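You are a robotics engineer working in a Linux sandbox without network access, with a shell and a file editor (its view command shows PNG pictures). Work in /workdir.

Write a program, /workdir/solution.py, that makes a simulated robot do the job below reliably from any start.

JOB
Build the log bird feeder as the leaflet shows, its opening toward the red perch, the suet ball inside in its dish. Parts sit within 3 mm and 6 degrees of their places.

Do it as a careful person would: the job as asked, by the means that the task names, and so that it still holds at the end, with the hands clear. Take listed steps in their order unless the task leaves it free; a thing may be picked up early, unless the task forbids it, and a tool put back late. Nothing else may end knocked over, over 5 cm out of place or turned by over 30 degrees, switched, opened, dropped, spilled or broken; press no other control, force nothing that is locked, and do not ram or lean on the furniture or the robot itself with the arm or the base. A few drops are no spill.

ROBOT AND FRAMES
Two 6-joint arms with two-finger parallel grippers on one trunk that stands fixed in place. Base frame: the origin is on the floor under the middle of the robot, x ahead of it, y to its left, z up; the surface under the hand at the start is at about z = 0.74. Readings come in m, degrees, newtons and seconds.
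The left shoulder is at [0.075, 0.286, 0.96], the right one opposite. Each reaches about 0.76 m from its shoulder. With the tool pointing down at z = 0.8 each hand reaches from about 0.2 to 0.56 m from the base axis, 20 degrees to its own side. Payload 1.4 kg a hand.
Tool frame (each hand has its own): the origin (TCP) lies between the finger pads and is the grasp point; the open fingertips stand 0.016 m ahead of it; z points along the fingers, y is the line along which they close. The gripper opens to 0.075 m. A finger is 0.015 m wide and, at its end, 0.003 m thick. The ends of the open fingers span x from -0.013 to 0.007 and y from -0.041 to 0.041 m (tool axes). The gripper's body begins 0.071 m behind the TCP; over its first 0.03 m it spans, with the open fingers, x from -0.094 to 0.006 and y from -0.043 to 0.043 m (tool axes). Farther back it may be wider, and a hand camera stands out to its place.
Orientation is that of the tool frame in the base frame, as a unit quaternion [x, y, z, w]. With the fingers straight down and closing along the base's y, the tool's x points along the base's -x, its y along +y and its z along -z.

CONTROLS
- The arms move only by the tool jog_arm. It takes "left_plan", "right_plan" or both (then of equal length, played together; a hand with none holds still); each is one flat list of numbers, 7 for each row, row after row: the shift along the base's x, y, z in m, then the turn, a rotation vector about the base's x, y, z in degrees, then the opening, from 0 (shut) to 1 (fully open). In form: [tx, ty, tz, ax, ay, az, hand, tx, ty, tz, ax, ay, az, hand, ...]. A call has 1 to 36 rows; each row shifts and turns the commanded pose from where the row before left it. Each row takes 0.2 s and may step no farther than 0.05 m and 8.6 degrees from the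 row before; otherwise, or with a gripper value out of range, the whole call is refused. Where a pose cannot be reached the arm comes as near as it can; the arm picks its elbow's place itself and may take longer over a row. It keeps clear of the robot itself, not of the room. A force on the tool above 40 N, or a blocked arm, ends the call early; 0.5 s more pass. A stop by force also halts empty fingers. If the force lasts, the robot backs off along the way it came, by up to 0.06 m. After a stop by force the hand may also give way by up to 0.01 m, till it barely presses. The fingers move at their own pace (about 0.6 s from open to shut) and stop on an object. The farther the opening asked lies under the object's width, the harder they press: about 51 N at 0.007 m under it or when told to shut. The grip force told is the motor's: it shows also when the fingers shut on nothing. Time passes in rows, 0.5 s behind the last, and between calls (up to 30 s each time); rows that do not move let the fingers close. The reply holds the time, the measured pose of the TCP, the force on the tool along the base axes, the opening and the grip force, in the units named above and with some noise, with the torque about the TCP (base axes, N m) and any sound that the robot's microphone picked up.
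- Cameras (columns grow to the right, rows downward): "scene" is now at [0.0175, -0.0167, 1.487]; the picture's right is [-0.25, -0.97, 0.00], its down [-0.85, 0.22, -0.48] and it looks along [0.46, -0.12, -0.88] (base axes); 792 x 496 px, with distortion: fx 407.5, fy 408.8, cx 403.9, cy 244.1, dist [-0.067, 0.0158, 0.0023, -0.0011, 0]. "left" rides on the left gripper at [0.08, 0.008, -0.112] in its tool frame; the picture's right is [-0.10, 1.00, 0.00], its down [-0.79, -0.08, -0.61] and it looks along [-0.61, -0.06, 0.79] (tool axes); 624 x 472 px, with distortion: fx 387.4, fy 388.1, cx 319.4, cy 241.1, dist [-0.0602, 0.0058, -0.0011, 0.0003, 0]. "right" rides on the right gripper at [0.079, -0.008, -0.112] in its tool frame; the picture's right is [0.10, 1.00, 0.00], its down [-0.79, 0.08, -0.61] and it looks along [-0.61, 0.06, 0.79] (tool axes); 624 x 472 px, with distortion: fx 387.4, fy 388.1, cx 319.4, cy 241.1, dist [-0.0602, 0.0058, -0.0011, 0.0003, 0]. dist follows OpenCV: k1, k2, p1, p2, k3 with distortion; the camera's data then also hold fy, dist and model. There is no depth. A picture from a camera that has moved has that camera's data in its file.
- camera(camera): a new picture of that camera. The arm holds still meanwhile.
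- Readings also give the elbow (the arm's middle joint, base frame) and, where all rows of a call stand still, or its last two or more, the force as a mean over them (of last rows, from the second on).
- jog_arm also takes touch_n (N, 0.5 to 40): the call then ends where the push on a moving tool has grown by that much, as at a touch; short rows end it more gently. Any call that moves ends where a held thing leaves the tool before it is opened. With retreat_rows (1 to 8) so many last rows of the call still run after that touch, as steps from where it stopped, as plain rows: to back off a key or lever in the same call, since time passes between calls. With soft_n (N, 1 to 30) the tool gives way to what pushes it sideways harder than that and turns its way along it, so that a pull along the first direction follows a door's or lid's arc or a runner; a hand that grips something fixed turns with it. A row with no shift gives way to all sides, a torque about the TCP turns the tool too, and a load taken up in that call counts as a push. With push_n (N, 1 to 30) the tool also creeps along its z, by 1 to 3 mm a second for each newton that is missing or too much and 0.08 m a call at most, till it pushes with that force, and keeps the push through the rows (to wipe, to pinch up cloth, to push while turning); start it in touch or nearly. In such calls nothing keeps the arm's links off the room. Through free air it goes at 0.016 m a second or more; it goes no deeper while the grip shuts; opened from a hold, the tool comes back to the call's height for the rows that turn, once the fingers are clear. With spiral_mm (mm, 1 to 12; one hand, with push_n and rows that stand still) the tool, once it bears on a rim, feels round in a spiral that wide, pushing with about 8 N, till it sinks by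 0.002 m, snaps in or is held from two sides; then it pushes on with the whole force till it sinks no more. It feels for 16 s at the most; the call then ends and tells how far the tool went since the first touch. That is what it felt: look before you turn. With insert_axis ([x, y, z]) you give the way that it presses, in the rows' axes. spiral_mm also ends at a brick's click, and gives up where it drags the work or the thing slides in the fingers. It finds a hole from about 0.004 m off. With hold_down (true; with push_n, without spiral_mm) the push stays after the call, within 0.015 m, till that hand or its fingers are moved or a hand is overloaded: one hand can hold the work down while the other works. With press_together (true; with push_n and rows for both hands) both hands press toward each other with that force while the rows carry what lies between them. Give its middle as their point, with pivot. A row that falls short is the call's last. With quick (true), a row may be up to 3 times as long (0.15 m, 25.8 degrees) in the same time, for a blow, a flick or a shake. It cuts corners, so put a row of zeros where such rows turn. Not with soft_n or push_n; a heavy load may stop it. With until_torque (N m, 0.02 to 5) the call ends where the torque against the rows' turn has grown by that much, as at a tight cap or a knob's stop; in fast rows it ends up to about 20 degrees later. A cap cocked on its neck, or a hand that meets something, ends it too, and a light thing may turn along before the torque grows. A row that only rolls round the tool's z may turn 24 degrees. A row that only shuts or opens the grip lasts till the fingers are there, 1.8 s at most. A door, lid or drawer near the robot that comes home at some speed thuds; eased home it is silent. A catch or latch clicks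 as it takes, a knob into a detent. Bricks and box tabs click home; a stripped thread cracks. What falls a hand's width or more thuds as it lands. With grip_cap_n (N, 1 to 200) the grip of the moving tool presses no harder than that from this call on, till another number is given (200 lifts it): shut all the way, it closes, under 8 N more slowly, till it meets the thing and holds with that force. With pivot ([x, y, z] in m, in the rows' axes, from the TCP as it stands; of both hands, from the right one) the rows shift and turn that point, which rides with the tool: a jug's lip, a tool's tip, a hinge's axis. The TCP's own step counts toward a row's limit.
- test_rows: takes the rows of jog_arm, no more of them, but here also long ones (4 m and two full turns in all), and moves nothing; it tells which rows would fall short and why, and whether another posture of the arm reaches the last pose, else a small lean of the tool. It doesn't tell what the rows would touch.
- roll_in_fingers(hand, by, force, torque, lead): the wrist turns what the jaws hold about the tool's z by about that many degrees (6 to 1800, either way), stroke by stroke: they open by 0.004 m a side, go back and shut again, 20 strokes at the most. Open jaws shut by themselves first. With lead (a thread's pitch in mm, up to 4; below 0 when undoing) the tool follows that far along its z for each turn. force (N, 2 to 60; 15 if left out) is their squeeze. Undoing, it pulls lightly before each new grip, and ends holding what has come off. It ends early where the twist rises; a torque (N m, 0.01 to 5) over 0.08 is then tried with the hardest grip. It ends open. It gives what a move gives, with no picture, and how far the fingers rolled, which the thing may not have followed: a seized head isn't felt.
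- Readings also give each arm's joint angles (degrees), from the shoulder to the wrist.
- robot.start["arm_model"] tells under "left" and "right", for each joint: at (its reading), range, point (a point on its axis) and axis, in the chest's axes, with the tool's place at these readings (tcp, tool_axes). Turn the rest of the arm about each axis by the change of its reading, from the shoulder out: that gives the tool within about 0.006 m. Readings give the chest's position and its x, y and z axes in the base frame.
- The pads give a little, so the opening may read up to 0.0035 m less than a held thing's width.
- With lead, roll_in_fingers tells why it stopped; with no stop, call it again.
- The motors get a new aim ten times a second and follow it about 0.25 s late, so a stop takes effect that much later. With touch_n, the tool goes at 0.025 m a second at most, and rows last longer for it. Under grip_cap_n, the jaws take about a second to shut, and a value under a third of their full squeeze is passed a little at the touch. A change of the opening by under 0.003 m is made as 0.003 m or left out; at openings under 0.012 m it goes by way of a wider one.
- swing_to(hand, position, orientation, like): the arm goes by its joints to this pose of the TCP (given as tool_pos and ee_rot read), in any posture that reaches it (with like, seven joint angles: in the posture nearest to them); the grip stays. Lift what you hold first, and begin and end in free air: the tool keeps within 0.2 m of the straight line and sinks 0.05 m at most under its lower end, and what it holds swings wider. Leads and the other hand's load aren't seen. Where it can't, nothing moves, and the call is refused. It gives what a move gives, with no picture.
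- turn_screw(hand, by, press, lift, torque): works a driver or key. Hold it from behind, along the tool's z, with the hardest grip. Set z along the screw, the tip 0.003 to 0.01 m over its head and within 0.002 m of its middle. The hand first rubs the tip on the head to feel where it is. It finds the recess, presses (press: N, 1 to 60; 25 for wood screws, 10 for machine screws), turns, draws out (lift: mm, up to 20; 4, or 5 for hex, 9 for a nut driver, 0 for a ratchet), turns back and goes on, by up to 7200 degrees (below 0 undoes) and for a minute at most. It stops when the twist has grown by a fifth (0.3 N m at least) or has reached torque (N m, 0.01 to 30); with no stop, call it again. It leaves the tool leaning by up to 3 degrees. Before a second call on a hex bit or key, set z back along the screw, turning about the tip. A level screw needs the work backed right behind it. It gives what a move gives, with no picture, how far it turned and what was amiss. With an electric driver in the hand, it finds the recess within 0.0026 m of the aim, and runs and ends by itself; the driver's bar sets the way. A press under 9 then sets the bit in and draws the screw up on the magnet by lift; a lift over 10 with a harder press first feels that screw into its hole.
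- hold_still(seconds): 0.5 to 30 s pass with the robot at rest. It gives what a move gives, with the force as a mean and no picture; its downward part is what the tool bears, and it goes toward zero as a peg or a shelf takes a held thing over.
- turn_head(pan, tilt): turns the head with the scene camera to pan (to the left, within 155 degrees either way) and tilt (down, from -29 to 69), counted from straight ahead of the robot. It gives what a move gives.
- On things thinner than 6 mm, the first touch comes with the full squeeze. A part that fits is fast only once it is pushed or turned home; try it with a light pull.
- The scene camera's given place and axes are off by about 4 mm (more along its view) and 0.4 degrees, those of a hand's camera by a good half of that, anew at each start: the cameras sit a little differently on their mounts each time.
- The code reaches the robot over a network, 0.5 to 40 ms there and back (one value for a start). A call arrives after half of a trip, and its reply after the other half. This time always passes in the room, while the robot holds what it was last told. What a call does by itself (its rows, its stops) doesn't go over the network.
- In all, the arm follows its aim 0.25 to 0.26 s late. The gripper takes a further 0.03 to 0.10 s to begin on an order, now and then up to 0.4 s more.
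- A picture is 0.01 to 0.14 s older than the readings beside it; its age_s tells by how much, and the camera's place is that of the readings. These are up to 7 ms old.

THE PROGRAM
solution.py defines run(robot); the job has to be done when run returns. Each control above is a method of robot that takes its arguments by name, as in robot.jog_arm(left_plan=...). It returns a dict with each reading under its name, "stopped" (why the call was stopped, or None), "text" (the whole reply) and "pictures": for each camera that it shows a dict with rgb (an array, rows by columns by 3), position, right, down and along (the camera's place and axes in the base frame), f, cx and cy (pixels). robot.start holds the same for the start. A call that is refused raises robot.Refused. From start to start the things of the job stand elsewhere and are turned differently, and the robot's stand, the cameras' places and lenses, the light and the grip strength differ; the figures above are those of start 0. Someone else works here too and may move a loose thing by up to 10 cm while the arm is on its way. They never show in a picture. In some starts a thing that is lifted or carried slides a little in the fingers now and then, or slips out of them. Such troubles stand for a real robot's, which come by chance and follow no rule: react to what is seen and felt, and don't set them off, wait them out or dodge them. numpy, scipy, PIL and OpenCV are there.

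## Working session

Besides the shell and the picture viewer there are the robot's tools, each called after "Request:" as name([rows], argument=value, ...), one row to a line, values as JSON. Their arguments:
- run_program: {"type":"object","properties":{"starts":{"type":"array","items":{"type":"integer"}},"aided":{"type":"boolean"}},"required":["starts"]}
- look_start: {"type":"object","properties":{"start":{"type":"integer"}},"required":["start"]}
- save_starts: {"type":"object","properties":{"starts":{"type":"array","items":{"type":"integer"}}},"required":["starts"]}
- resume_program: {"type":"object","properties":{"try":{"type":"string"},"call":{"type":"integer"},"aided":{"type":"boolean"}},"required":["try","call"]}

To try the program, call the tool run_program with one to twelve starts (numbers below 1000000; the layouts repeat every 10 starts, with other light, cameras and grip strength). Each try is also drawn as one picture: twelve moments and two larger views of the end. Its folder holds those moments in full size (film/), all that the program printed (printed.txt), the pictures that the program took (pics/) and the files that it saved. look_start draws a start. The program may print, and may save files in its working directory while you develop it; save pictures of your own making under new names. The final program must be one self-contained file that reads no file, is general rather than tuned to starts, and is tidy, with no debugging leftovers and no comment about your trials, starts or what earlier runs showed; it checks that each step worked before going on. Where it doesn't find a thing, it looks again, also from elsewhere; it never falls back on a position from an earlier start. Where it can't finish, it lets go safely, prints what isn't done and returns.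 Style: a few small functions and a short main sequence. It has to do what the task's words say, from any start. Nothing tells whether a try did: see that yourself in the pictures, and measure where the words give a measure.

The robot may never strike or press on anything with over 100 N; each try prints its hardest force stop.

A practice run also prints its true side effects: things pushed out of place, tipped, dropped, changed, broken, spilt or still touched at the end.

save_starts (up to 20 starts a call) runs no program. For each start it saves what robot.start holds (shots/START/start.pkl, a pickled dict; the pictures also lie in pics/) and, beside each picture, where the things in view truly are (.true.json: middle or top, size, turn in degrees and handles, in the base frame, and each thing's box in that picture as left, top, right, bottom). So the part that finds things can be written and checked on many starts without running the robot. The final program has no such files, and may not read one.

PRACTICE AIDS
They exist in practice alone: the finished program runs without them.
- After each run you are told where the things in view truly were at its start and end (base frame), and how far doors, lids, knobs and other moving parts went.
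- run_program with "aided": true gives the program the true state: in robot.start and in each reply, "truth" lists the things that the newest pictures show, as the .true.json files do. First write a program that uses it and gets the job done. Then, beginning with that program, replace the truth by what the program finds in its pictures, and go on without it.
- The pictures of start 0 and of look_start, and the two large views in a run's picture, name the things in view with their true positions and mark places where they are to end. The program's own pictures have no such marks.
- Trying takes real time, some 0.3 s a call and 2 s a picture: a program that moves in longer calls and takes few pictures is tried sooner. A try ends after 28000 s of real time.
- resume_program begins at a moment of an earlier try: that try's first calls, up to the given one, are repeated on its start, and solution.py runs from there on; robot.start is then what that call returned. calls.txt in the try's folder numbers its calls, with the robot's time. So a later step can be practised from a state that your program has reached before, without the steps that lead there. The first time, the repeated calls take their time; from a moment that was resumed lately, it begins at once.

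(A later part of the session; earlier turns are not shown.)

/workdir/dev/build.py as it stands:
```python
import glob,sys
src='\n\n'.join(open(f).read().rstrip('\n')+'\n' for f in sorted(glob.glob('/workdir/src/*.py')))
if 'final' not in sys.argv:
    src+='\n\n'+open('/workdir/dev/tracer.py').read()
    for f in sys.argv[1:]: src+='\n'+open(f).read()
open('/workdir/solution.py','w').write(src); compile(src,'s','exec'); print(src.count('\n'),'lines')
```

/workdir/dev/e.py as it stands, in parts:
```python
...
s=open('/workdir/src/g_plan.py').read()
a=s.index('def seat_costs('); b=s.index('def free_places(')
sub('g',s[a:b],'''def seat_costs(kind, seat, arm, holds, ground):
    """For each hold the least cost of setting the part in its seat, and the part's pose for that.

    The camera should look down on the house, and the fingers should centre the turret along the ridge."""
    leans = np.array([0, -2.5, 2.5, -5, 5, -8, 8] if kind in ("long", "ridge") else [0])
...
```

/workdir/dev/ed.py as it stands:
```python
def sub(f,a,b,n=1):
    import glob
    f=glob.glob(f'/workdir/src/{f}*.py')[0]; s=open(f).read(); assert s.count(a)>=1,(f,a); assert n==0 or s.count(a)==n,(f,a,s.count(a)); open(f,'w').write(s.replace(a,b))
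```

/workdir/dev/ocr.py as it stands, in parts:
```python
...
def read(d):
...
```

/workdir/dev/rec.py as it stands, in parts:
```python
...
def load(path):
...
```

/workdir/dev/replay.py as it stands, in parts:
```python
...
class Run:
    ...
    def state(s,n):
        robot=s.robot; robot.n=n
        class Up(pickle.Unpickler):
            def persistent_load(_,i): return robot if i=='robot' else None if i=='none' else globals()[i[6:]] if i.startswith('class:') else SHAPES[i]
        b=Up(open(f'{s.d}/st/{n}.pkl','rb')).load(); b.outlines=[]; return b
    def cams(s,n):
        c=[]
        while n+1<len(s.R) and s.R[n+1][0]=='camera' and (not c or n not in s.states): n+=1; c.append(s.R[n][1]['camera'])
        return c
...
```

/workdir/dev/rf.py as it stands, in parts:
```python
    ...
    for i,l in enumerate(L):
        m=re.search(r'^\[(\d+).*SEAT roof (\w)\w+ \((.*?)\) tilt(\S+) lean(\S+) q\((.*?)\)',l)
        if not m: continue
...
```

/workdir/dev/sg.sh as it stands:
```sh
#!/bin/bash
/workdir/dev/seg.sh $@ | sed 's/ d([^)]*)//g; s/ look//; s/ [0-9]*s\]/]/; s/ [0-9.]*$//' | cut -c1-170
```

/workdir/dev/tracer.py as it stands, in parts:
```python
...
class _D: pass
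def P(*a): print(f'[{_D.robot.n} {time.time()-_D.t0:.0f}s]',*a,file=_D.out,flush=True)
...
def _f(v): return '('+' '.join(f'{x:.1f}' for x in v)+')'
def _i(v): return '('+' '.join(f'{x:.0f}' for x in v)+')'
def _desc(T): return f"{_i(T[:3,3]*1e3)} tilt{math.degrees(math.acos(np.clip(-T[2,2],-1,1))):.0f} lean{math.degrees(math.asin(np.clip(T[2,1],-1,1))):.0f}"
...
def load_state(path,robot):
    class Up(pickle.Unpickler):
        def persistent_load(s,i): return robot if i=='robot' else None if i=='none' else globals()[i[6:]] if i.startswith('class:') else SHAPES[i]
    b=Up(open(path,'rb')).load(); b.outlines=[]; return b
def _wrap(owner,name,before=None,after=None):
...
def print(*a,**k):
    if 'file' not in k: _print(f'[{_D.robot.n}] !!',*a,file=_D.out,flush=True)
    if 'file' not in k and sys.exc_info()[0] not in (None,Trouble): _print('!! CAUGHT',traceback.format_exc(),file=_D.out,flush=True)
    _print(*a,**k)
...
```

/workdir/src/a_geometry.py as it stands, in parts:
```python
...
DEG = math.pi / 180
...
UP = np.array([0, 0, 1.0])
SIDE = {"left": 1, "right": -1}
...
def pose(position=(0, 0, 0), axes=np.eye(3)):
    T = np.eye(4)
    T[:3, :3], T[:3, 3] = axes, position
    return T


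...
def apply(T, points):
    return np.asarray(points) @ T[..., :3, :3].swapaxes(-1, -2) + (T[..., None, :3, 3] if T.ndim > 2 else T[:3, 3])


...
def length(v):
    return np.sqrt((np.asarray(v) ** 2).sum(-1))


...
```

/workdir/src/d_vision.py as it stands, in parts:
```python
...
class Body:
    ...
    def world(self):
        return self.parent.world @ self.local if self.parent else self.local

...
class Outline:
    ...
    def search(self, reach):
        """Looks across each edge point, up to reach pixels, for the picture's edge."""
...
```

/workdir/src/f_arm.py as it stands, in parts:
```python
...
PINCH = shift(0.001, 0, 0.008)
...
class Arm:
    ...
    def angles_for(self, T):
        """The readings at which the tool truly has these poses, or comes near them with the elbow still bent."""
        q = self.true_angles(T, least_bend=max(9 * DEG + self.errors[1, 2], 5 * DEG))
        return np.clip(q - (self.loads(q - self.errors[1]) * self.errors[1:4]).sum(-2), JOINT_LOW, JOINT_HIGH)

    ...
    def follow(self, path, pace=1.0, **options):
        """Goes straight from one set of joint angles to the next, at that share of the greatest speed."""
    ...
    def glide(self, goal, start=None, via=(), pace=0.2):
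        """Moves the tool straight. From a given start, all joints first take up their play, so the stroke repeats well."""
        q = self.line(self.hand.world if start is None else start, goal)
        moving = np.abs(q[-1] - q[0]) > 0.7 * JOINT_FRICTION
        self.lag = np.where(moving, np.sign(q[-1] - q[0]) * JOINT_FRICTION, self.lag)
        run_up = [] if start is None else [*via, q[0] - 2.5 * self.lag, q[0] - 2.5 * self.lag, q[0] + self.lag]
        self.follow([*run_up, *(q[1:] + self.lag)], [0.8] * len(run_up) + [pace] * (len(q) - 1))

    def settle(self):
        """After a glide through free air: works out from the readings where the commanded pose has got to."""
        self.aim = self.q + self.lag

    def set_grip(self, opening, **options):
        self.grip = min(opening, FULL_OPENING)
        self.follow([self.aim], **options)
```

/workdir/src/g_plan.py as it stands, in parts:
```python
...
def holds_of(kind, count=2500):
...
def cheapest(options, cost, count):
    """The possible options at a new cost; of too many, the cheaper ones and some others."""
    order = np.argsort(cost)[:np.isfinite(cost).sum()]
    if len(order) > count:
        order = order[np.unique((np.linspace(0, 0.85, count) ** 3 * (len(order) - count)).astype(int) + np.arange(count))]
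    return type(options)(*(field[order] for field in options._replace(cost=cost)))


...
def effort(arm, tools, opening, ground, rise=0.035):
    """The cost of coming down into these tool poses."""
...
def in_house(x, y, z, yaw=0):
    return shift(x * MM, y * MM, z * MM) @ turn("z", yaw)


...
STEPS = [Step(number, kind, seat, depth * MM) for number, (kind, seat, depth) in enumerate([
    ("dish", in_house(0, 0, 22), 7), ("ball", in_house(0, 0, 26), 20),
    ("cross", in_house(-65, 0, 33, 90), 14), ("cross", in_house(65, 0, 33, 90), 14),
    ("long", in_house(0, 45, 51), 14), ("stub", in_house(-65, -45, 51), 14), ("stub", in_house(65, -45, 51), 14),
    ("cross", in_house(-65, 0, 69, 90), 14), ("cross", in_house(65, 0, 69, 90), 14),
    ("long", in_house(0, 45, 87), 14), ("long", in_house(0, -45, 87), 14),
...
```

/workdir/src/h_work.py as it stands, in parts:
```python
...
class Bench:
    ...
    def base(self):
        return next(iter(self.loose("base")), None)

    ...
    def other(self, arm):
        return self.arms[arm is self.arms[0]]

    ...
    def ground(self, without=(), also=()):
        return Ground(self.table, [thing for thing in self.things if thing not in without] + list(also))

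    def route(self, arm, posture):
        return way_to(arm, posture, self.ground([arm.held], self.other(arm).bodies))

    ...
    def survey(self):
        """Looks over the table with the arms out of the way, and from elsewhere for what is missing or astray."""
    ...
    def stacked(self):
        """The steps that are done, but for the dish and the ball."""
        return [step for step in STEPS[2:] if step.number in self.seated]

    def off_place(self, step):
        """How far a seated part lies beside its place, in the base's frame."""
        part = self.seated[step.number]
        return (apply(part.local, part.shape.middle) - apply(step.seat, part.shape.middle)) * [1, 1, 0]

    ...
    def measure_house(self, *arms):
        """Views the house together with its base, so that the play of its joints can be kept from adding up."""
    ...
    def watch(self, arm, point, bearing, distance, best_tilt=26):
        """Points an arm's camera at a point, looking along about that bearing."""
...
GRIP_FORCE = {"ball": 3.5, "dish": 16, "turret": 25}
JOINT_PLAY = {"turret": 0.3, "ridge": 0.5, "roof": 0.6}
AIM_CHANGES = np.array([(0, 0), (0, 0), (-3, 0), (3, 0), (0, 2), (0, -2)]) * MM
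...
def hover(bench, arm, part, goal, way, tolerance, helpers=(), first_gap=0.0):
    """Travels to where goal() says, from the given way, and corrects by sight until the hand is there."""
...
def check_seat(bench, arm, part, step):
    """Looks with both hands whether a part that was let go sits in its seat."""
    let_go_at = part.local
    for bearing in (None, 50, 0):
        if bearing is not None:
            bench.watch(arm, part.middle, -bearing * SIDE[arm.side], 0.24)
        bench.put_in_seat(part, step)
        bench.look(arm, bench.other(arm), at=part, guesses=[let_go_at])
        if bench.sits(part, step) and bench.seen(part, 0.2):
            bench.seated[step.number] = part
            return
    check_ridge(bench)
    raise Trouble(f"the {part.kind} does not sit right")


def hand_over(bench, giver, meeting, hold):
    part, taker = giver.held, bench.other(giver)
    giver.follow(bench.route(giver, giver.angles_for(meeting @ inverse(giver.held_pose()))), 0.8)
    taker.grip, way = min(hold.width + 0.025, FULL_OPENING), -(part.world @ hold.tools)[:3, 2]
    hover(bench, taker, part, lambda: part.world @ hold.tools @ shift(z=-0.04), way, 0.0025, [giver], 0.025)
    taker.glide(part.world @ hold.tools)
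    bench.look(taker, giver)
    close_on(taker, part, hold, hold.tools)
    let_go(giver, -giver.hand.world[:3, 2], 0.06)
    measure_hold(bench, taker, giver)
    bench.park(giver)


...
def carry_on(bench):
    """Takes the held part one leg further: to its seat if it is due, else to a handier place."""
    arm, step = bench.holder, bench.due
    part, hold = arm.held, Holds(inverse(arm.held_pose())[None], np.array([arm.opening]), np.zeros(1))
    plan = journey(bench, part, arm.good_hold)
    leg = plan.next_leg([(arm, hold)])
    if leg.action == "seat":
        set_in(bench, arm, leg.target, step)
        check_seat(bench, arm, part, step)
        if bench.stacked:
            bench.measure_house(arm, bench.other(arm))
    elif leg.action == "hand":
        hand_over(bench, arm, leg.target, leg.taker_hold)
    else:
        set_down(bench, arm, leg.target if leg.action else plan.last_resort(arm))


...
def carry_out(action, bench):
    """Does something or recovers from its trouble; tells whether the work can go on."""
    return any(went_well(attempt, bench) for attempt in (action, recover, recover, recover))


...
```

View /workdir/view/a.png

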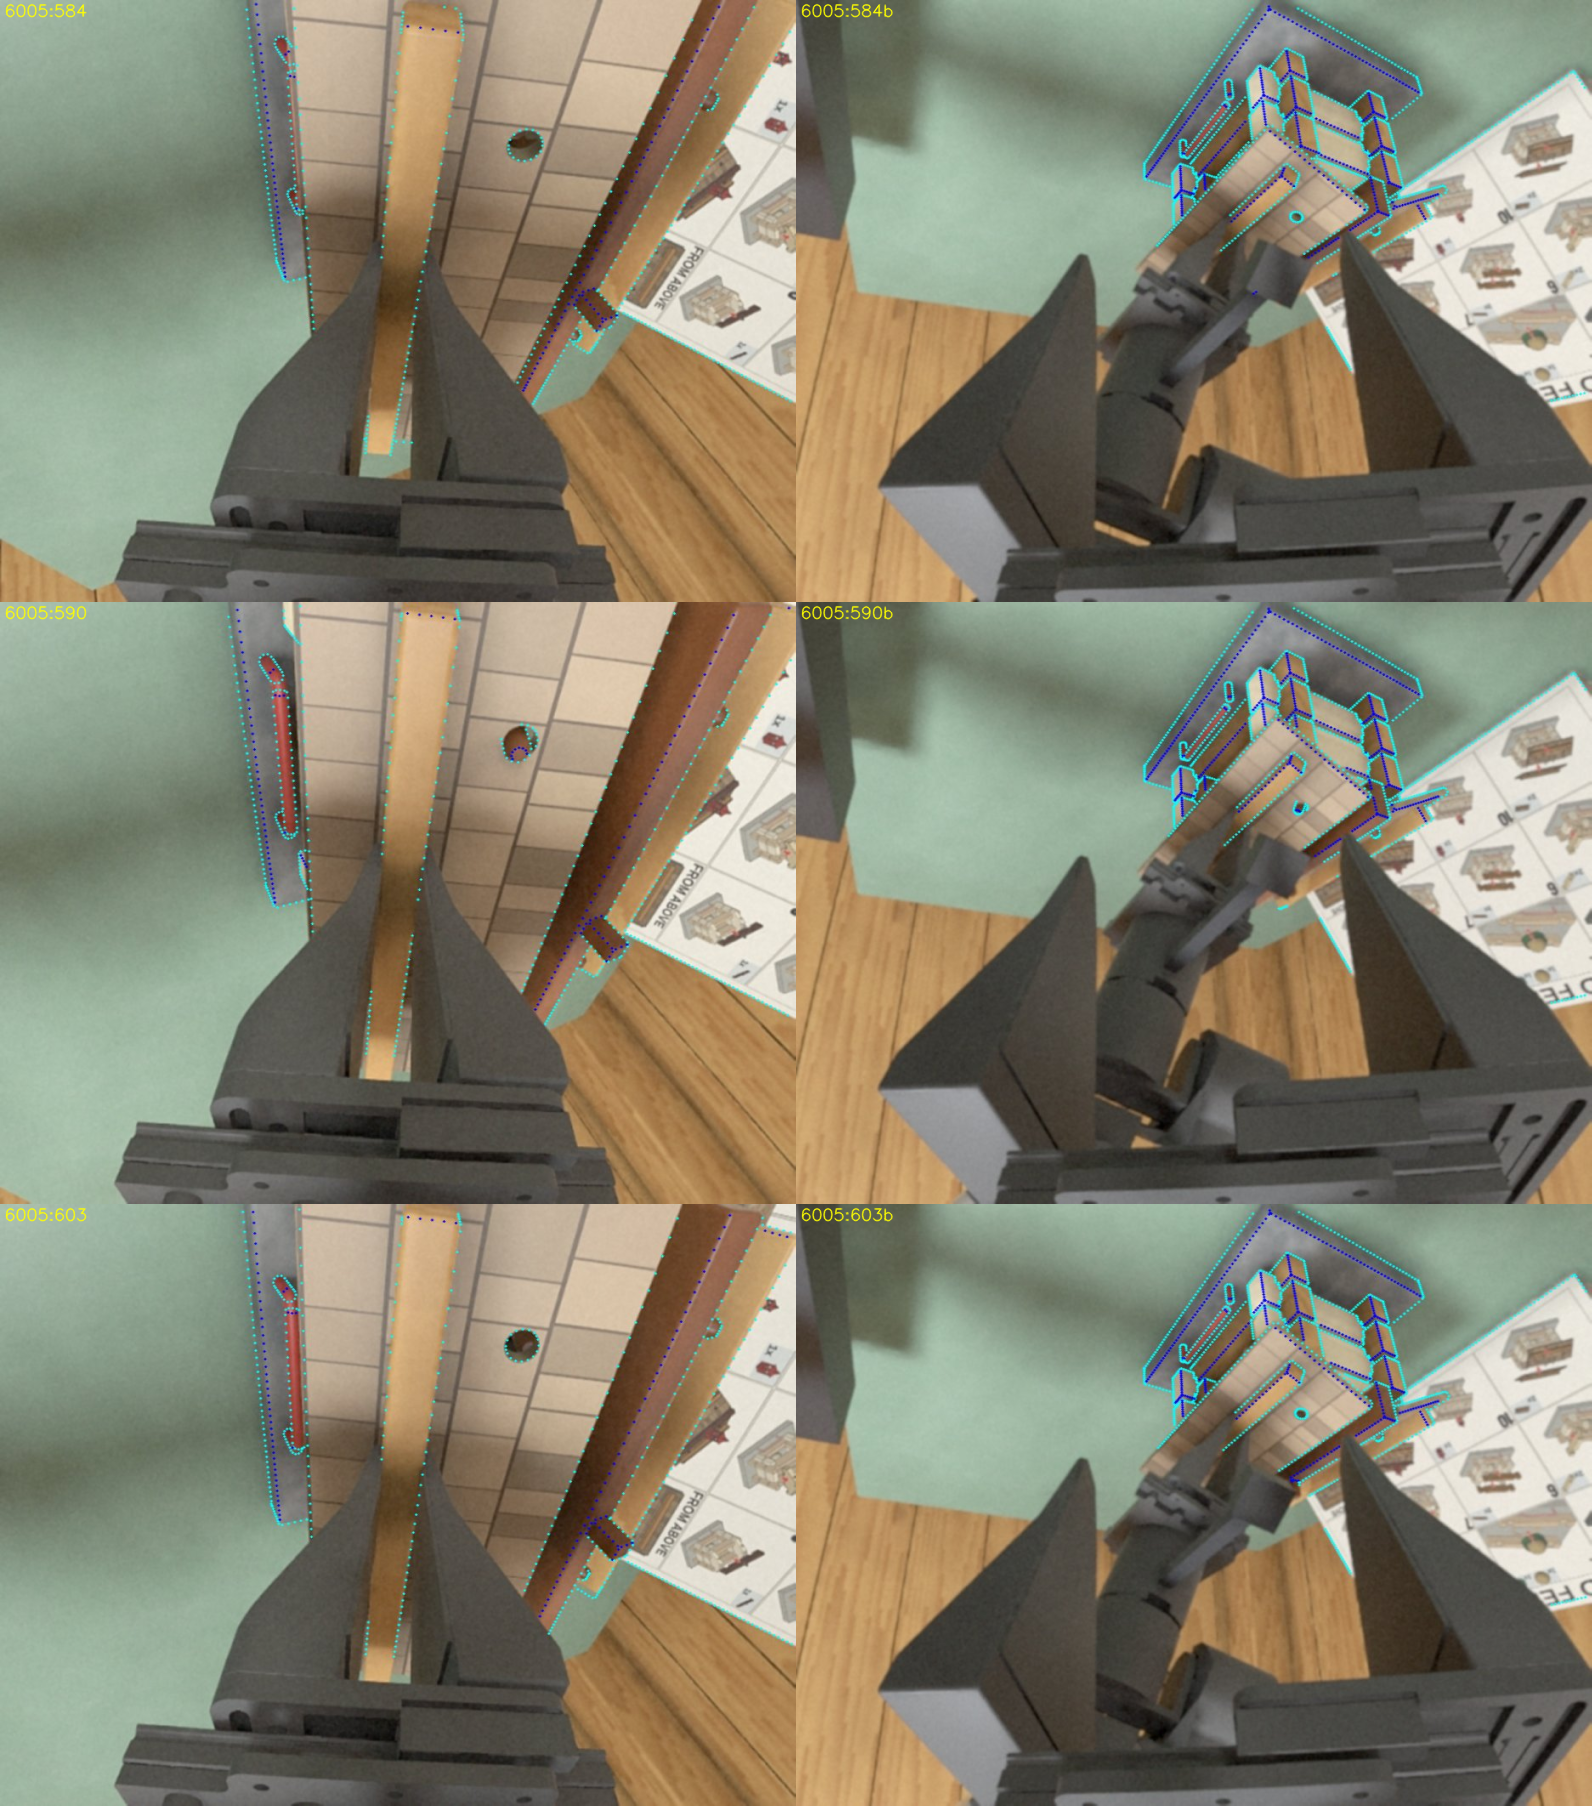

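```bash
cd /workdir/dev; cat ocr.py | head -40; python ocr.py 29; for d in ../runs/029_start*; do echo -n "${d: -4} "; grep HOUSE $d/out.txt | tail -1 | sed 's/.*l9/l9/'; done; cat aud.py
```

```text
"""reads the labelled true end positions from the end view in film.png"""
import numpy as np,cv2,sys,glob,functools
from PIL import Image,ImageDraw,ImageFont
F=ImageFont.load_default()
NAMES={'pale cross log':'cross','long log':'long','corner stub':'stub','pale gable':'gable','dark ridge beam':'ridge','shingle roof panel':'roof','red bell turret':'turret','feeder base':'base'}
BASE_Y=[-.2,-.2,0,-.2,-.2,-.25,-.25,-.2,-.15,-.15]
def draw(t):
    im=Image.new('L',(int(F.getlength(t))+1,12)); ImageDraw.Draw(im).text((0,0),t,font=F,fill=255); return cv2.GaussianBlur(np.float32(im)/255,(0,0),.5)
def read(d):
    sz=Image.open(glob.glob(d+'/pics/*scene.png')[0]).size; im=Image.open(d+'/film.png').convert('RGB'); h=im.size[1]; a=np.float32(im.crop((0,h*3//5,640,h)).resize(sz,Image.LANCZOS)); Y=np.clip((np.minimum(a[...,0],a[...,1])-1.6*a[...,2])/255,0,1)*(np.abs(a[...,0]-a[...,1])<25); Y=np.pad(Y,((0,0),(0,150))); Y=np.float32(Y+np.random.rand(*Y.shape)*.02); out=[]
    for name,kind in NAMES.items():
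        r=cv2.matchTemplate(Y,draw(name+': 0.'),cv2.TM_CCOEFF_NORMED)
        for y,x in np.argwhere((r>.72)&(r>=cv2.dilate(r,np.ones((5,5)))))[:6]:
            t=name+': 0.'
            def ext(opts):
                def sc(o):
                    m=draw(t+o); w0=int(F.getlength(t)); return (((m-Y[y:y+12,x:x+m.shape[1]])**2)[:,w0:-1]).mean()
                return t+min(opts,key=sc)
            for k in range(3):
                for _ in range(3): t=ext('0123456789')
                t+='0'
                if k<2: t=ext([', 0.',', -0.'])
            out.append((kind,np.array([float(s) for s in t[len(name)+1:].split(',')])))
    return out
NOM={'cross':[(505,65,789),(505,-65,789),(505,65,825),(505,-65,825)],'long':[(550,0,807),(550,0,843),(460,0,843)],'stub':[(460,65,807),(460,-65,807)],'gable':[(505,65,869),(505,-65,869)],'ridge':[(505,0,900)],'roof':[(560,0,882),(450,0,882)],'turret':[(505,0,941)],'base':[(505,0,763)]}
NUM={'cross':[2,3,7,8],'long':[4,9,10],'stub':[5,6],'gable':[11,12],'ridge':[13],'roof':[14,15],'turret':[16],'base':[-1]}
def offsets(d):
    o={}
    for k,p in read(d):
        e=p*1e3-[0,BASE_Y[int(d[-1])]*1e3,0]-np.array(NOM[k]); i=np.abs(e).sum(1).argmin(); o[NUM[k][i]]=(k,e[i].round().astype(int))
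    return dict(sorted(o.items()))
if __name__=='__main__':
    for r in sys.argv[1:]:
        for d in sorted(glob.glob(f'/workdir/runs/{int(r):03d}_*')): print(d.split('/')[-1][1:].replace('start',''),' '.join(f'{k[0]}{n}({e[0]},{e[1]}{",z%d"%e[2] if e[2] else ""})' for n,(k,e) in offsets(d).items()))
29_6000 c2(-1,-1,z-20) c3(-1,0) s5(-1,-1) s6(0,-1) c7(0,-1) c8(0,-1) g11(-2,0) g12(1,-1) r13(1,0) r14(0,0) r15(1,-1) t16(1,0)
29_6001 c2(2,1,z-164) c3(1,0) s5(1,1) s6(0,1) c8(1,1) g11(1,1) g12(1,1) r13(2,2) r14(1,0,z-220) r15(1,3) t16(2,1)
29_6002 c2(1,0) c3(1,0) c7(2,1) c8(0,1) g11(3,2,z-200) g12(2,2) r13(2,1) r14(2,0) r15(2,2) t16(2,1)
29_6003 c2(-1,-1) c3(1,0) c8(0,-1) g11(-1,-1) g12(1,-1) r13(-1,-1) r14(0,0,z-220) r15(0,-1) t16(-1,-1)
29_6004 c2(1,1) c3(1,1) s5(1,1) c8(2,3) g12(3,3) r13(4,4) r14(3,4,z-20) r15(4,3) t16(4,3,z-30)
29_6005 c2(1,20) c3(1,0) s5(1,0) s6(1,0) c8(2,0) g11(53,1) g12(3,1) r13(4,1) r14(3,0,z-20) r15(4,2) t16(4,1)
29_6006 c2(0,0) c3(0,-1) l4(-45,-66,z18) c8(0,-1) g11(-201,0) g12(-1,0) r13(-1,0) r14(-1,-1) r15(-1,0) t16(0,0)
29_6007 c2(0,0) c3(-1,0) l4(-46,-65,z-18) c8(-1,0) g11(-1,0,z-200) g12(1,0) r13(0,0) r14(0,0) r15(0,0) t16(0,1)
29_6008 c2(-1,-1) c3(0,-1) s5(0,0) s6(0,0) c7(1,0) c8(1,0) g11(1,0) g12(2,0) r13(2,0) r14(2,0) r15(2,0) t16(2,0)
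29_6009 c2(1,20,z-20) c3(0,-1) g11(0,0) g12(0,0) r13(0,0) r14(0,0) r15(0,1) t16(0,0,z-30)
29_6012 c2(1,1) c3(1,0) s5(1,1) s6(1,1) c7(2,1) c8(2,1) g11(3,1) g12(2,1) r13(3,0) r14(2,0) r15(3,1) t16(3,1)
29_6013 c2(-1,-1) c3(-1,0) l4(-46,-65,z-18) s5(-1,-1) c8(-1,0) g11(0,0) g12(0,-1) r13(0,0) r14(0,0) r15(0,-1,z-20) t16(0,0)
6000 l9(0.5 -0.7) l10(0.5 -1.2) g11(0.4 -0.8) g12(1.0 -0.9) r13(1.8 -0.4) r14(1.3 -0.4) r15(0.6 -0.6) t16(1.7 0.1)
6001 l9(1.4 1.3) l10(1.8 1.6) g11(1.6 0.6) g12(1.7 2.1) r13(2.0 1.0) r14(2.3 0.2) r15(1.3 2.6) t16(2.2 1.1)
6002 l9(1.6 1.3) l10(1.9 2.1) g11(3.3 1.5) g12(1.9 2.6) r13(1.3 1.8) r14(2.8 1.0) r15(2.2 1.9) t16(2.1 1.1)
6003 l9(0.0 -1.3) l10(0.1 -1.5) g11(-0.2 -1.9) g12(0.8 -1.1) r13(-0.5 -2.2) r14(0.9 -0.9) r15(-0.0 -0.8) t16(0.0 -1.5)
6004 l9(2.6 2.4) l10(2.6 2.3) g11(3.6 2.5) g12(3.0 3.1) r13(3.8 2.7) r14(3.6 3.3) r15(3.7 3.2) t16(3.7 3.0)
6005 l9(2.7 0.4) l10(2.9 0.6) g11(3.5 0.5) g12(3.5 1.6) r13(3.8 0.1) r14(4.5 0.4) r15(3.1 1.3) t16(4.0 0.1)
6006 l9(-0.1 -0.4) l10(0.1 -0.1) g11(-0.4 -0.1) g12(-0.4 0.7) r13(0.3 0.1) r14(-0.1 -1.1) r15(-0.6 -0.1) t16(0.4 -0.2)
6007 l9(0.0 -0.3) l10(0.4 0.0) g11(-0.0 -1.1) g12(1.1 -0.1) r13(0.2 -0.7) r14(1.1 -0.7) r15(0.0 -0.4) t16(0.5 0.2)
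6008 l9(1.4 -0.4) l10(1.7 -0.2) g11(2.1 -0.8) g12(2.2 -0.1) r13(2.3 -0.3) r14(2.7 -0.6) r15(1.9 -0.2) t16(2.2 0.2)
6009 l9(0.4 -0.1) l10(0.5 -0.5) g11(0.3 -0.8) g12(0.4 0.0) r13(0.5 -0.5) r14(0.8 -0.2) r15(-0.0 0.6) t16(0.8 -0.3)
6012 l9(2.1 1.1) l10(2.4 1.9) g11(3.2 0.7) g12(2.6 1.9) r13(2.3 1.7) r14(3.2 0.4) r15(2.4 0.8) t16(3.0 0.8)
6013 l9(-0.2 -0.3) l10(-0.2 -0.7) g11(0.2 -0.4) g12(-0.3 -0.3) r13(1.0 -0.8) r14(0.3 -0.4) r15(-0.4 -0.2) t16(0.9 -0.1)
from replay import *
import re
def audit_at(R,n):
    n=max(s for s in R.states if s<n); b=R.state(n); cams=R.cams(n)
    if len(cams)<2 or 13 not in b.seated: return
    helper=[a for a in b.arms if a.side==cams[1]][0]; b.robot.n+=1
    part=b.seated[13]; st=STEPS[13]; m=pose(part.shape.middle)
    b.look(helper,at=part,guesses=st.seat@shift(z=0.014)@turn('x',[-40,-20,20,40])@shift(z=-0.014))
    e=offset(b.base.world@b.seat_of(part,st)@m,part.world@m)*U
    return f"{n}:{'ok' if b.sits(part,st) else 'NOT'+str(e.round(1))} %.2f/%.0f"%b.support([part])
R=Run('26_2000'); print(*[audit_at(R,n) for n in (759,774,781,784,794,797,841,857,947,950,963)],sep='\n',flush=True)
for d in sorted(glob.glob('/workdir/runs/02[46]_start*')):
    name=d.split('/')[-1].replace('_start','_'); L=open(d+'/out.txt').read().split('\n')
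    ns=[int(re.match(r'\[(\d+)',next(x for x in L[i:] if ' look' in x))[1]) for i,l in enumerate(L) if re.search('SEAT (roof|turret)',l)][:3]
    if ns: R=Run(name); print(name,*[audit_at(R,n) for n in ns],flush=True)
```

```bash
cd /workdir/dev; cat > a_.py <<'E'
from ed import sub
sub('h','''        for arm in arms:
            self.watch(arm, apply(self.base.world, 0.05 * UP), -60 * SIDE[arm.side], 0.36)
        for part in (self.seated''','''        for arm in arms:
            self.watch_house(arm)
        self.gauge(*arms)

    def watch_house(self, arm):
        self.watch(arm, apply(self.base.world, 0.05 * UP), -60 * SIDE[arm.side], 0.36)

    def gauge(self, *arms):
        """A look in which the stacked parts may all have shifted."""
        for part in (self.seated''')
sub('h','''    def seat_of(self, part, step, beside):''','''    def lean(self):
        """How far the top of the walls lies beside its place, along the robot's axes."""
        return self.base.world[:3, :3] @ np.mean([self.off_place(step) for step in WALL_TOPS], 0)

    def seat_of(self, part, step, beside):''')
sub('g','''    ("turret", in_house(0, 0, 168), 14),
])]''','''    ("turret", in_house(0, 0, 168), 14),
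])]
WALL_TOPS = STEPS[9:13]''')
E
python a_.py; cat > gg.py <<'E'
from replay import *
import re
for d in sorted(glob.glob('/workdir/runs/029_start*')):
    name=d.split('/')[-1].replace('_start','_'); L=open(d+'/out.txt').read().split('\n'); R=Run(name)
    for i,l in enumerate(L):
        if 'HOUSE' in l and 'r14' in l and 't16' not in l:
            j=max(k for k in range(i) if 'CHECK' in L[k]); n=int(re.match(r'\[(\d+)',L[j-1])[1]); n0=max(s for s in R.states if s<n)
            b=R.state(n0); arms=[[a for a in b.arms if a.side==c][0] for c in R.cams(n0)]
            out=[]
            for _ in range(2): b.robot.n=n0; b.gauge(*arms); out.append((b.lean()[:2]*1e3).round(1))
            h=np.array([re.search(g+r'\((.*?)\)',l)[1].split() for g in('l9','l10','g11','g12')],float).mean(0)
            print(name,n,*out,h.round(1),flush=True)
E
export OMP_NUM_THREADS=1; timeout 550 python gg.py
```

```text
029_6000 655 [ 0.3 -0.3] [ 0.2 -0.3] [ 0.2 -0.5]
029_6000 692 [ 0.6 -1.1] [ 0.8 -1.2] [ 0.6 -0.8]
029_6001 738 [1.4 1.6] [1.4 1.6] [1.4 1.5]
029_6001 775 [1.3 1.5] [1.3 1.4] [1.5 1.5]
029_6002 616 [0.6 1. ] [0.6 1.5] [0.6 1.3]
029_6002 657 [1.6 1.7] [1.9 1.8] [1.9 1.8]
029_6003 624 [-0.4 -0.9] [-0.4 -0.8] [-0.5 -1.5]
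029_6003 659 [-0.  -1.2] [ 0.1 -1.3] [ 0.  -1.6]
029_6004 684 [ 0.2 -0.2] [ 0.2 -0.1] [ 0.1 -0.4]
029_6004 821 [1.5 1.3] [2.1 2. ] [2.6 1.8]
029_6005 555 [-0.8 -0.7] [-0.9 -0.6] [-1.  -0.9]
029_6005 703 [2.2 0.2] [2.9 0.4] [2.7 0.3]
029_6006 557 [-0.1  0. ] [-0.1  0.1] [-0.2  0. ]
029_6006 592 [-0.4  0. ] [-0.4 -0. ] [-0.4 -0. ]
029_6007 584 [0.1 0.1] [0.1 0.2] [-0.4  0.2]
029_6007 619 [-0.3  0. ] [-0.2 -0. ] [ 0.  -0.5]
029_6008 594 [0.7 0.4] [0.7 0.5] [0.6 0.2]
029_6008 650 [ 1.6 -0.3] [ 1.9 -0.6] [ 1.7 -0.4]
029_6009 639 [ 0.2 -0.2] [ 0.2 -0.1] [ 0.2 -0.4]
029_6009 696 [ 0.2 -0.5] [ 0.2 -0.6] [ 0.2 -0.4]
029_6012 556 [2.7 1.8] [2.7 2.1] [2.6 1.7]
029_6012 591 [2.8 1.5] [2.8 1.5] [2.4 1.8]
029_6013 547 [-0.3 -0.2] [-0.3 -0.1] [-0.4 -0.5]
029_6013 587 [-0.3 -0.6] [-0.2 -0.6] [-0.2 -0.5]
```

```bash
cd /workdir/dev; cat > a_.py <<'E'
from ed import sub
sub('h','''def hand_over(bench, giver, meeting, hold):''','''def batten_hold(bench, roof):
    """The arm and the tool's pose on the roof with which a seated roof is best taken by its batten."""
    holds = holds_of("roof")
    holds = cheapest(holds, np.where(holds.width > 0.01, holds.cost, np.inf), 400)
    costs = [holds.cost + effort(arm, roof.world @ holds.tools, BATTEN_OPENING, bench.ground([roof])) for arm in bench.arms]
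    side, index = np.unravel_index(np.argmin(costs), np.shape(costs))
    return bench.arms[side], holds.tools[index]


def straighten(bench):
    """Takes the last roof by its batten and draws the house back over its base, a little at a time."""
    step = [step for step in bench.stacked if step.kind == "roof"][-1]
    roof = bench.seated[step.number]
    arm, tool = batten_hold(bench, roof)
    helper, way, arm.grip = bench.other(arm), roof.world[:3, 2], BATTEN_OPENING
    arm.follow(bench.route(arm, arm.angles_for(pose(way * 0.05) @ roof.world @ tool)), 0.8)
    bench.watch_house(helper)
    hover(bench, arm, roof, lambda: pose(way * 0.02) @ roof.world @ tool, way, 0.0015, [helper], 0.01)
    arm.glide(roof.world @ tool)
    arm.settle()
    goal = arm.hand.world
    arm.set_grip(0, grip_cap_n=7)
    for _ in range(12):
        bench.gauge(arm, helper)
        lean = bench.lean()
        if length(lean) < 0.0006 or length(arm.force) > 20:
            break
        goal = pose(-np.clip(lean, -0.0015, 0.0015)) @ goal
        arm.glide(goal)
    arm.follow([arm.q])
    arm.set_grip(BATTEN_OPENING)
    arm.glide(pose(way * 0.045) @ arm.hand.world, pace=0.3)
    check_seat(bench, arm, bench.seated.pop(step.number), step)
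    bench.survey()


def hand_over(bench, giver, meeting, hold):''')
sub('h','''            bench.seated[step.number] = part
            return
    check_ridge''','''            bench.seated[step.number] = part
            return bench.measure_house(arm, bench.other(arm))
    check_ridge''')
sub('h','''        if bench.stacked:
            bench.measure_house(arm, bench.other(arm))
''','')
sub('h','''        for arm in arms:
            self.watch_house(arm)
        self.gauge(*arms)
''','''        if self.stacked:
            for arm in arms:
                self.watch_house(arm)
            self.gauge(*arms)
''')
sub('h','''JOINT_PLAY = {''','''BATTEN_OPENING = 0.032
JOINT_PLAY = {''')
sub('h','''    def seat_of(self, part, step, beside):''','''    def worst_offset(self):
        return max(length(self.off_place(step)) for step in self.stacked if step.number >= WALL_TOPS[0].number)

    def seat_of(self, part, step, beside):''')
E
python a_.py; cat > x5.py <<'E'
"""practice only: resumes an earlier try with its saved bench"""
def dev_run(robot):
    import json
    o=json.load(open('/workdir/dev/resume.json')); key=min(o,key=lambda k:abs(o[k]-robot.start['clock']))
    P('RESUME',key,o[key],robot.start['clock'],list(robot.start))
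    robot.start=dict(robot.start); robot.start.setdefault('head pan, tilt',[-14.7,61.3])
    b=load_state(key,robot); _D.part=None
    b.survey()
    for i in range(2):
        P('=== STRAIGHTEN',_f(b.lean()*1e3),round(b.worst_offset()*1e3,1))
        carry_out(straighten,b)
        if b.worst_offset()<.002: break
_wrap(Bench,'gauge',None,lambda r,c,b,*a:len(b.stacked)>=11 and P('  LEAN',_f(b.lean()[:2]*1e3),'hand',_f(a[0].hand.world[:3,3]*1e3),' '.join(f'{s.kind[0]}{s.number}'+_f(b.base.world[:2,:3]@b.off_place(s)*1e3) for s in b.stacked[7:])))
_wrap(None,'batten_hold',None,lambda r,c,b,roof:P('BATTEN',r[0].side,_desc(roof.world@r[1]),'at',_i((r[1]@PINCH)[:3,3]*1e3),'q',_i(r[0].angles_for(roof.world@r[1])/DEG)))
E
for s in 6004 6005 6012 6002 6001; do tail -n 4 ../runs/029_start$s/calls.txt; ls ../runs/029_start$s/st | sort -n | tail -3; done; head -3 ../runs/029_start6004/calls.txt
```

```text
864 1638.6 s camera
865 1646.8 s jog_arm
866 1651.0 s jog_arm
867 1651.0 s camera
858.pkl
862.pkl
867.pkl
765 1468.4 s camera
766 1477.3 s jog_arm
767 1481.6 s jog_arm
768 1481.6 s camera
759.pkl
763.pkl
768.pkl
659 1244.3 s camera
660 1251.6 s jog_arm
661 1255.8 s jog_arm
662 1255.9 s camera
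653.pkl
657.pkl
662.pkl
723 1366.5 s camera
724 1373.5 s jog_arm
725 1377.8 s jog_arm
726 1377.8 s camera
717.pkl
721.pkl
726.pkl
837 1662.6 s camera
838 1670.5 s jog_arm
839 1674.7 s jog_arm
840 1674.7 s camera
831.pkl
835.pkl
840.pkl
1 3.6 s jog_arm
2 6.1 s jog_arm
3 6.1 s camera
```

```bash
cd /workdir/dev; cat > resume.json <<'E'
{"/workdir/runs/029_start6004/st/867.pkl":1651.0,"/workdir/runs/029_start6005/st/768.pkl":1481.6,"/workdir/runs/029_start6012/st/662.pkl":1255.8,"/workdir/runs/029_start6002/st/726.pkl":1377.8}
E
cat > a_.py <<'E'
from replay import *
for name,n in (('29_6004',867),('29_6005',768),('29_6012',662),('29_6001',840),('29_6008',None),('29_6009',None)):
    R=Run(name); b=R.state(n or R.states[-1])
    for k in (14,15):
        roof=b.seated[k]; arm,t=batten_hold(b,roof); T=roof.world@t
        print(name,k,arm.side,(t@PINCH)[:3,3]*1e3,'ang',round(math.degrees(math.acos(-t[2,2]))),(arm.angles_for(T)/DEG).round(),effort(arm,T[None],BATTEN_OPENING,b.ground([roof])))
E
OMP_NUM_THREADS=1 python a_.py; python build.py x5.py
```

```text
29_6004 14 left [ 63.59 -13.    19.12] ang 89 [-26.  77.  47. -34. -66.  25.] [1.38]
29_6004 15 right [  3.96 -13.    17.92] ang 4 [  12.   11.  119.   28.   -9. -101.] [0.11]
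29_6005 14 left [ 90.69 -13.    18.79] ang 93 [-28.  90.  25. -33. -59.  36.] [2.46]
29_6005 15 right [ -5.31 -13.    16.74] ang 4 [ 16.   7. 124.  21.  -3.  77.] [0.11]
29_6012 14 right [-61.88 -13.    19.33] ang 80 [ 8. 66. 49. 34. 79. 35.] [1.72]
29_6012 15 right [ 28.21 -13.    18.91] ang 49 [ 30.  14. 126. -12.  29.  56.] [0.41]
29_6001 14 left [ 81.1  -13.    18.68] ang 92 [-24.  85.  34. -33. -67.  30.] [1.87]
29_6001 15 right [ 28.21 -13.    18.91] ang 49 [ -6.  12. 124.  23.  52.  97.] [0.43]
29_6008 14 left [ 63.59 -13.    19.12] ang 89 [-22.  74.  54. -38. -68.  22.] [1.38]
29_6008 15 right [ 28.21 -13.    18.91] ang 49 [  3.   8. 129.  11.  47.  81.] [0.41]
29_6009 14 left [ 63.59 -13.    19.12] ang 89 [-22.  71.  59. -41. -67.  26.] [1.38]
29_6009 15 right [ 28.21 -13.    18.91] ang 49 [  4.   5. 132.   8.  46.  84.] [0.41]
2123 lines
```

```bash
cd /workdir/dev; cat > b_.py <<'E'
from ed import sub
sub('h','''    step = [step for step in bench.stacked if step.kind == "roof"][-1]
    roof = bench.seated[step.number]
''','''    roof = bench.seated[LAST_ROOF.number]
''')
sub('h','''bench.seated.pop(step.number), step)''','''bench.seated.pop(LAST_ROOF.number), LAST_ROOF)''')
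sub('g','''WALL_TOPS = STEPS[9:13]''','''WALL_TOPS, LAST_ROOF = STEPS[9:13], STEPS[15]''')
sub('h','''np.where(holds.width > 0.01, holds.cost, np.inf), 400)''','''np.where(holds.width > 0.01, holds.cost + 2 * holds.tools[:, 2, 2], np.inf), 400)''')
E
python b_.py; sed -i 's/for k in (14,15)/for k in (15,)/' a_.py; OMP_NUM_THREADS=1 python a_.py; python build.py x5.py
```

```text
29_6004 15 right [  3.96 -13.    17.92] ang 4 [  12.   11.  119.   28.   -9. -101.] [0.11]
29_6005 15 right [ -7.34 -13.    16.42] ang 2 [ 18.   8. 123.  22.  -6.  76.] [0.11]
29_6012 15 left [  3.96 -13.    17.92] ang 4 [-50.  34.  85.  36.  19. -46.] [0.11]
29_6001 15 right [  3.96 -13.    17.92] ang 4 [  12.    7.  123.   25.   -8. -102.] [0.11]
29_6008 15 right [ -7.34 -13.    16.42] ang 2 [ 34.  16. 113.  26. -14.  54.] [0.1]
29_6009 15 right [ -7.34 -13.    16.42] ang 2 [ 35.  13. 115.  23. -14.  56.] [0.11]
2122 lines
```

Request:
resume_program(try="029_start6004", call=866)

```text
start 6004: the program ran to its end; ended at 1793 s after 89 calls; force stops 0; side effects: none; picture: runs/030_start6004/film.png
truly, at the start (base frame, m): pale cross log middle [0.436, -0.011, 0.756], turned 26.0 degrees; pale cross log middle [0.405, 0.115, 0.756], turned 4.0 degrees; pale cross log middle [0.44, 0.064, 0.756], turned 1.0 degrees; pale cross log middle [0.707, 0.138, 0.756], turned -6.0 degrees; long log middle [0.521, -0.351, 0.756], turned 11.0 degrees; long log middle [0.5, -0.407, 0.756], turned 0.0 degrees; long log middle [0.476, -0.452, 0.756], turned -6.0 degrees; corner stub middle [0.46, -0.518, 0.756], turned 97.0 degrees; corner stub middle [0.54, -0.559, 0.756], turned 167.0 degrees; pale gable middle [0.598, -0.001, 0.764], turned -115.0 degrees; pale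 gable middle [0.549, 0.328, 0.764], turned 21.0 degrees; dark ridge beam middle [0.718, -0.449, 0.762], turned 6.0 degrees; shingle roof panel middle [0.52, 0.235, 0.75], turned 0.0 degrees; shingle roof panel middle [0.606, -0.66, 0.75], turned -170.0 degrees; red bell turret middle [0.632, -0.171, 0.773], turned -116.0 degrees; green feed dish middle [0.368, -0.139, 0.75], turned 14.0 degrees
truly, at the end (base frame, m): pale cross log middle [0.505, -0.135, 0.789], turned 0.0 degrees; pale cross log middle [0.505, -0.136, 0.825], turned 0.0 degrees; pale cross log middle [0.505, -0.265, 0.789], turned 0.0 degrees; pale cross log middle [0.505, -0.266, 0.825], turned -180.0 degrees; long log middle [0.55, -0.2, 0.843], turned 90.0 degrees; long log middle [0.46, -0.2, 0.843], turned -90.0 degrees; long log middle [0.55, -0.2, 0.807], turned -90.0 degrees; corner stub middle [0.46, -0.135, 0.807], turned 90.0 degrees; pale gable middle [0.506, -0.135, 0.869], turned 180.0 degrees; pale gable middle [0.505, -0.265, 0.869], turned -1.0 degrees; dark ridge beam middle [0.506, -0.2, 0.9], turned 90.0 degrees; shingle roof panel middle [0.56, -0.2, 0.882], turned 90.0 degrees; shingle roof panel middle [0.45, -0.199, 0.882], turned -90.0 degrees; red bell turret middle [0.506, -0.2, 0.941], turned 90.0 degrees
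```

```bash
cd /workdir/dev; cut -c1-230 ../runs/030_start6004/out.txt | sed 's/ d([^)]*)//g; s/ look//'
```

```text
[0 0s] RESUME /workdir/runs/029_start6004/st/867.pkl 1651.0 1651.0 ['stopped', 'text', 'clock', 'left_tool_pos', 'left_ee_rot', 'left_wrist_force', 'left_moment', 'left_opening', 'left_finger_force', 'left_joint angles', 'left_elb
[1 1s]   seats 0:0.00/0 1:0.00/0 2:0.76/5 3:0.56/5 4:0.00/0 5:0.51/1 6:0.16/1 7:0.77/2 8:0.31/2 9:0.00/0 10:0.00/0 11:0.55/3 12:0.67/4 13:0.71/24 14:0.31/26 15:0.60/69 16:0.61/19
[1 1s] survey True 19 gone [] new []
[1 1s] === STRAIGHTEN (3.0 2.6 -0.0) 4.9
[1 2s] BATTEN right (430 -194 891) tilt27 lean27 at (4 -13 18) q (12 11 120 28 -9 -102)
[6 12s]   rl sup.62/.45 F(-2 0 0) 3.2
[9 19s]   rl sup.64/.45 F(-0 0 2) 3.5
[13 30s]   rl sup.59/.45 F(-4 -1 -0) 2.3
[13 30s]   LEAN (3.4 2.5) hand (431.7 -195.8 888.8) l9(2.7 2.8) l10(2.9 2.2) g11(4.1 2.4) g12(3.9 2.6) r13(3.7 3.5) r14(4.3 3.0) r15(4.7 2.5) t16(4.4 2.4)
[16 43s]   rl sup.58/.44 F(4 2 -1) 2.1
[16 43s]   LEAN (3.3 2.5) hand (430.6 -196.2 890.1) l9(2.5 3.0) l10(2.9 2.5) g11(3.9 2.4) g12(3.9 2.3) r13(3.8 3.6) r14(4.3 2.8) r15(4.5 -0.5) t16(4.7 2.0)
[19 54s]   rl sup.53/.42 F(4 1 -1) 2.1
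[19 54s]   LEAN (3.2 2.4) hand (429.5 -196.9 891.2) l9(2.5 2.9) l10(2.8 2.6) g11(3.6 2.7) g12(4.0 1.6) r13(3.4 3.7) r14(4.3 2.7) r15(3.9 -3.4) t16(4.3 2.0)
[22 65s]   rl sup.54/.42 F(3 3 -2) 2.1
[22 65s]   LEAN (2.9 2.3) hand (428.2 -198.3 891.7) l9(2.4 3.0) l10(2.6 2.5) g11(2.8 2.6) g12(3.8 1.0) r13(2.8 3.2) r14(4.0 2.1) r15(3.0 -6.1) t16(3.6 1.1)
[25 76s]   rl sup.53/.40 F(5 2 -1) 2.2
[25 76s]   LEAN (2.5 2.1) hand (427.6 -199.7 891.9) l9(2.1 3.0) l10(2.0 2.0) g11(2.0 2.5) g12(3.7 0.7) r13(2.5 2.4) r14(3.8 1.4) r15(2.6 -7.9) t16(3.3 0.1)
[28 87s]   rl sup.52/.41 F(5 3 -2) 2.1
[28 87s]   LEAN (1.6 1.0) hand (425.6 -200.7 892.2) l9(1.4 2.2) l10(1.1 1.4) g11(1.3 1.5) g12(2.6 -1.1) r13(1.2 1.7) r14(2.8 0.2) r15(0.7 -9.5) t16(1.8 -0.9)
[31 98s]   rl sup.54/.42 F(4 2 -2) 2.0
[31 98s]   LEAN (1.0 0.5) hand (424.6 -201.6 892.1) l9(0.7 1.9) l10(0.2 1.1) g11(0.9 0.5) g12(2.2 -1.3) r13(0.4 0.9) r14(2.2 -0.7) r15(-0.3 -10.3) t16(1.1 -1.6)
[34 110s]   rl sup.52/.40 F(4 2 -1) 2.3
[34 110s]   LEAN (0.6 -0.2) hand (424.3 -202.4 892.5) l9(0.3 1.7) l10(-0.2 0.6) g11(0.8 -0.1) g12(1.7 -2.9) r13(0.2 0.1) r14(2.1 -1.7) r15(-0.5 -10.3) t16(0.9 -2.4)
[37 121s]   rl sup.51/.41 F(6 2 -0) 2.0
[37 121s]   LEAN (0.5 -0.5) hand (423.6 -202.3 892.5) l9(0.2 1.5) l10(-0.3 0.4) g11(0.7 -0.4) g12(1.5 -3.6) r13(0.0 -0.3) r14(2.1 -2.5) r15(-1.1 -10.6) t16(0.4 -2.5)
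[40 133s]   rl sup.51/.40 F(4 1 -1) 2.5
[40 133s]   LEAN (-0.4 -0.7) hand (422.2 -202.4 892.6) l9(-0.6 1.3) l10(-1.3 0.3) g11(-0.5 -0.6) g12(0.8 -3.8) r13(-1.0 -0.3) r14(1.6 -2.4) r15(-2.3 -11.1) t16(-0.8 -2.5)
[43 146s]   rl sup.50/.41 F(-3 -2 -0) 2.1
[43 146s]   LEAN (-0.7 -0.5) hand (422.4 -200.6 892.7) l9(-0.8 0.9) l10(-1.5 0.2) g11(-1.4 0.0) g12(0.7 -3.1) r13(-1.6 0.8) r14(1.2 -2.2) r15(-2.1 -10.8) t16(-1.2 -1.3)
[46 156s]   rl sup.51/.43 F(-4 -1 -1) 2.6
[46 156s]   LEAN (-1.2 -0.6) hand (423.5 -201.0 891.5) l9(-0.7 0.7) l10(-1.5 -0.1) g11(-1.4 0.1) g12(-0.9 -3.3) r13(-1.8 0.8) r14(0.7 -2.5) r15(-1.8 -9.0) t16(-1.1 -1.9)
[50 166s]   CHECK
[52 170s]   rl sup.61/.45 F(-1 -1 -2) 3.7
[56 180s]   rl sup.41/.52 F(-3 0 -0) 3.2
[56 180s]   LEAN (-1.3 -1.2) hand (407.5 -334.3 936.6) l9(-0.9 0.0) l10(-1.2 -1.6) g11(-1.0 -1.5) g12(-2.0 -1.5) r13(-1.3 -1.2) r14(-0.7 -0.4) r15(-1.8 -1.9) t16(-1.3 -1.0)
[56 180s] HOUSE c2(0.4 0.2) c3(-0.0 -0.3) l4(0.2 0.3) s5(-0.0 -0.2) s6(0.4 -0.3) c7(-0.3 -0.5) c8(-0.1 0.6) l9(-0.9 0.0) l10(-1.2 -1.6) g11(-1.0 -1.5) g12(-2.0 -1.5) r13(-1.3 -1.2) r14(-0.7 -0.4) r15(-1.8 -1.9) t16(-1.3 -1.0)
[59 188s]   seats 0:0.00/0 1:0.00/0 2:0.76/5 3:0.54/5 4:0.00/0 5:0.00/0 6:0.00/0 7:0.27/1 8:0.32/1 9:0.00/0 10:0.00/0 11:0.72/4 12:0.73/4 13:0.67/24 14:0.37/27 16:0.65/19 15:0.58/69
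[59 188s] survey True 19 gone [] new []
[59 189s] === STRAIGHTEN (-1.3 -1.2 0.0) 2.6
[59 189s] BATTEN right (424 -199 891) tilt27 lean27 at (4 -13 18) q (12 9 122 27 -9 -100)
[64 198s]   rl sup.62/.45 F(-1 -0 2) 2.2
[67 203s]   rl sup.61/.45 F(0 -0 2) 2.1
[71 211s]   rl sup.59/.44 F(-0 0 -0) 2.3
[71 211s]   LEAN (-1.2 -0.9) hand (425.1 -200.4 889.8) l9(-0.7 0.3) l10(-1.0 -1.8) g11(-1.0 -1.0) g12(-2.0 -1.0) r13(-1.2 -0.6) r14(0.2 -0.9) r15(-1.0 -2.7) t16(-0.6 -1.9)
[74 218s]   rl sup.59/.45 F(-4 -2 -0) 1.1
[74 218s]   LEAN (-1.1 -1.0) hand (425.0 -199.2 889.9) l9(-0.7 0.2) l10(-1.0 -2.0) g11(-0.8 -1.8) g12(-2.1 -0.5) r13(-1.1 -0.6) r14(0.5 -1.1) r15(-1.0 -1.8) t16(-0.5 -1.8)
[77 225s]   rl sup.57/.44 F(-2 -2 -1) 2.1
[77 225s]   LEAN (0.1 -0.4) hand (427.6 -197.6 891.2) l9(-0.8 0.2) l10(-0.5 -0.4) g11(1.2 -0.5) g12(0.4 -0.8) r13(0.3 0.4) r14(0.4 -0.1) r15(2.3 -3.0) t16(1.5 -1.1)
[80 236s]   CHECK
[82 241s]   rl sup.60/.44 F(1 -0 -2) 3.1
[86 250s]   rl sup.38/.52 F(-2 2 -0) 2.5
[86 250s]   LEAN (0.0 -0.2) hand (406.9 -337.5 934.6) l9(-0.3 -0.2) l10(-0.2 -0.5) g11(0.5 -0.7) g12(-0.0 0.6) r13(0.5 -0.3) r14(1.1 0.1) r15(0.0 1.2) t16(0.7 -0.2)
[86 250s] HOUSE c2(0.5 0.1) c3(0.2 -0.3) l4(0.3 0.3) s5(0.1 -0.4) s6(0.4 -0.3) c7(-0.4 -0.3) c8(0.0 0.2) l9(-0.3 -0.2) l10(-0.2 -0.5) g11(0.5 -0.7) g12(-0.0 0.6) r13(0.5 -0.3) r14(1.1 0.1) r15(0.0 1.2) t16(0.7 -0.2)
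[89 258s]   seats 0:0.00/0 1:0.00/0 2:0.79/4 3:0.54/5 4:0.00/0 5:0.48/0 6:0.10/0 7:0.39/2 8:0.33/2 9:0.00/0 10:0.00/0 11:0.46/4 12:0.69/4 13:0.65/24 14:0.40/27 16:0.67/19 15:0.60/69
[89 258s] survey True 19 gone [] new []
[89 258s] END robot 196s cpu 61s
```

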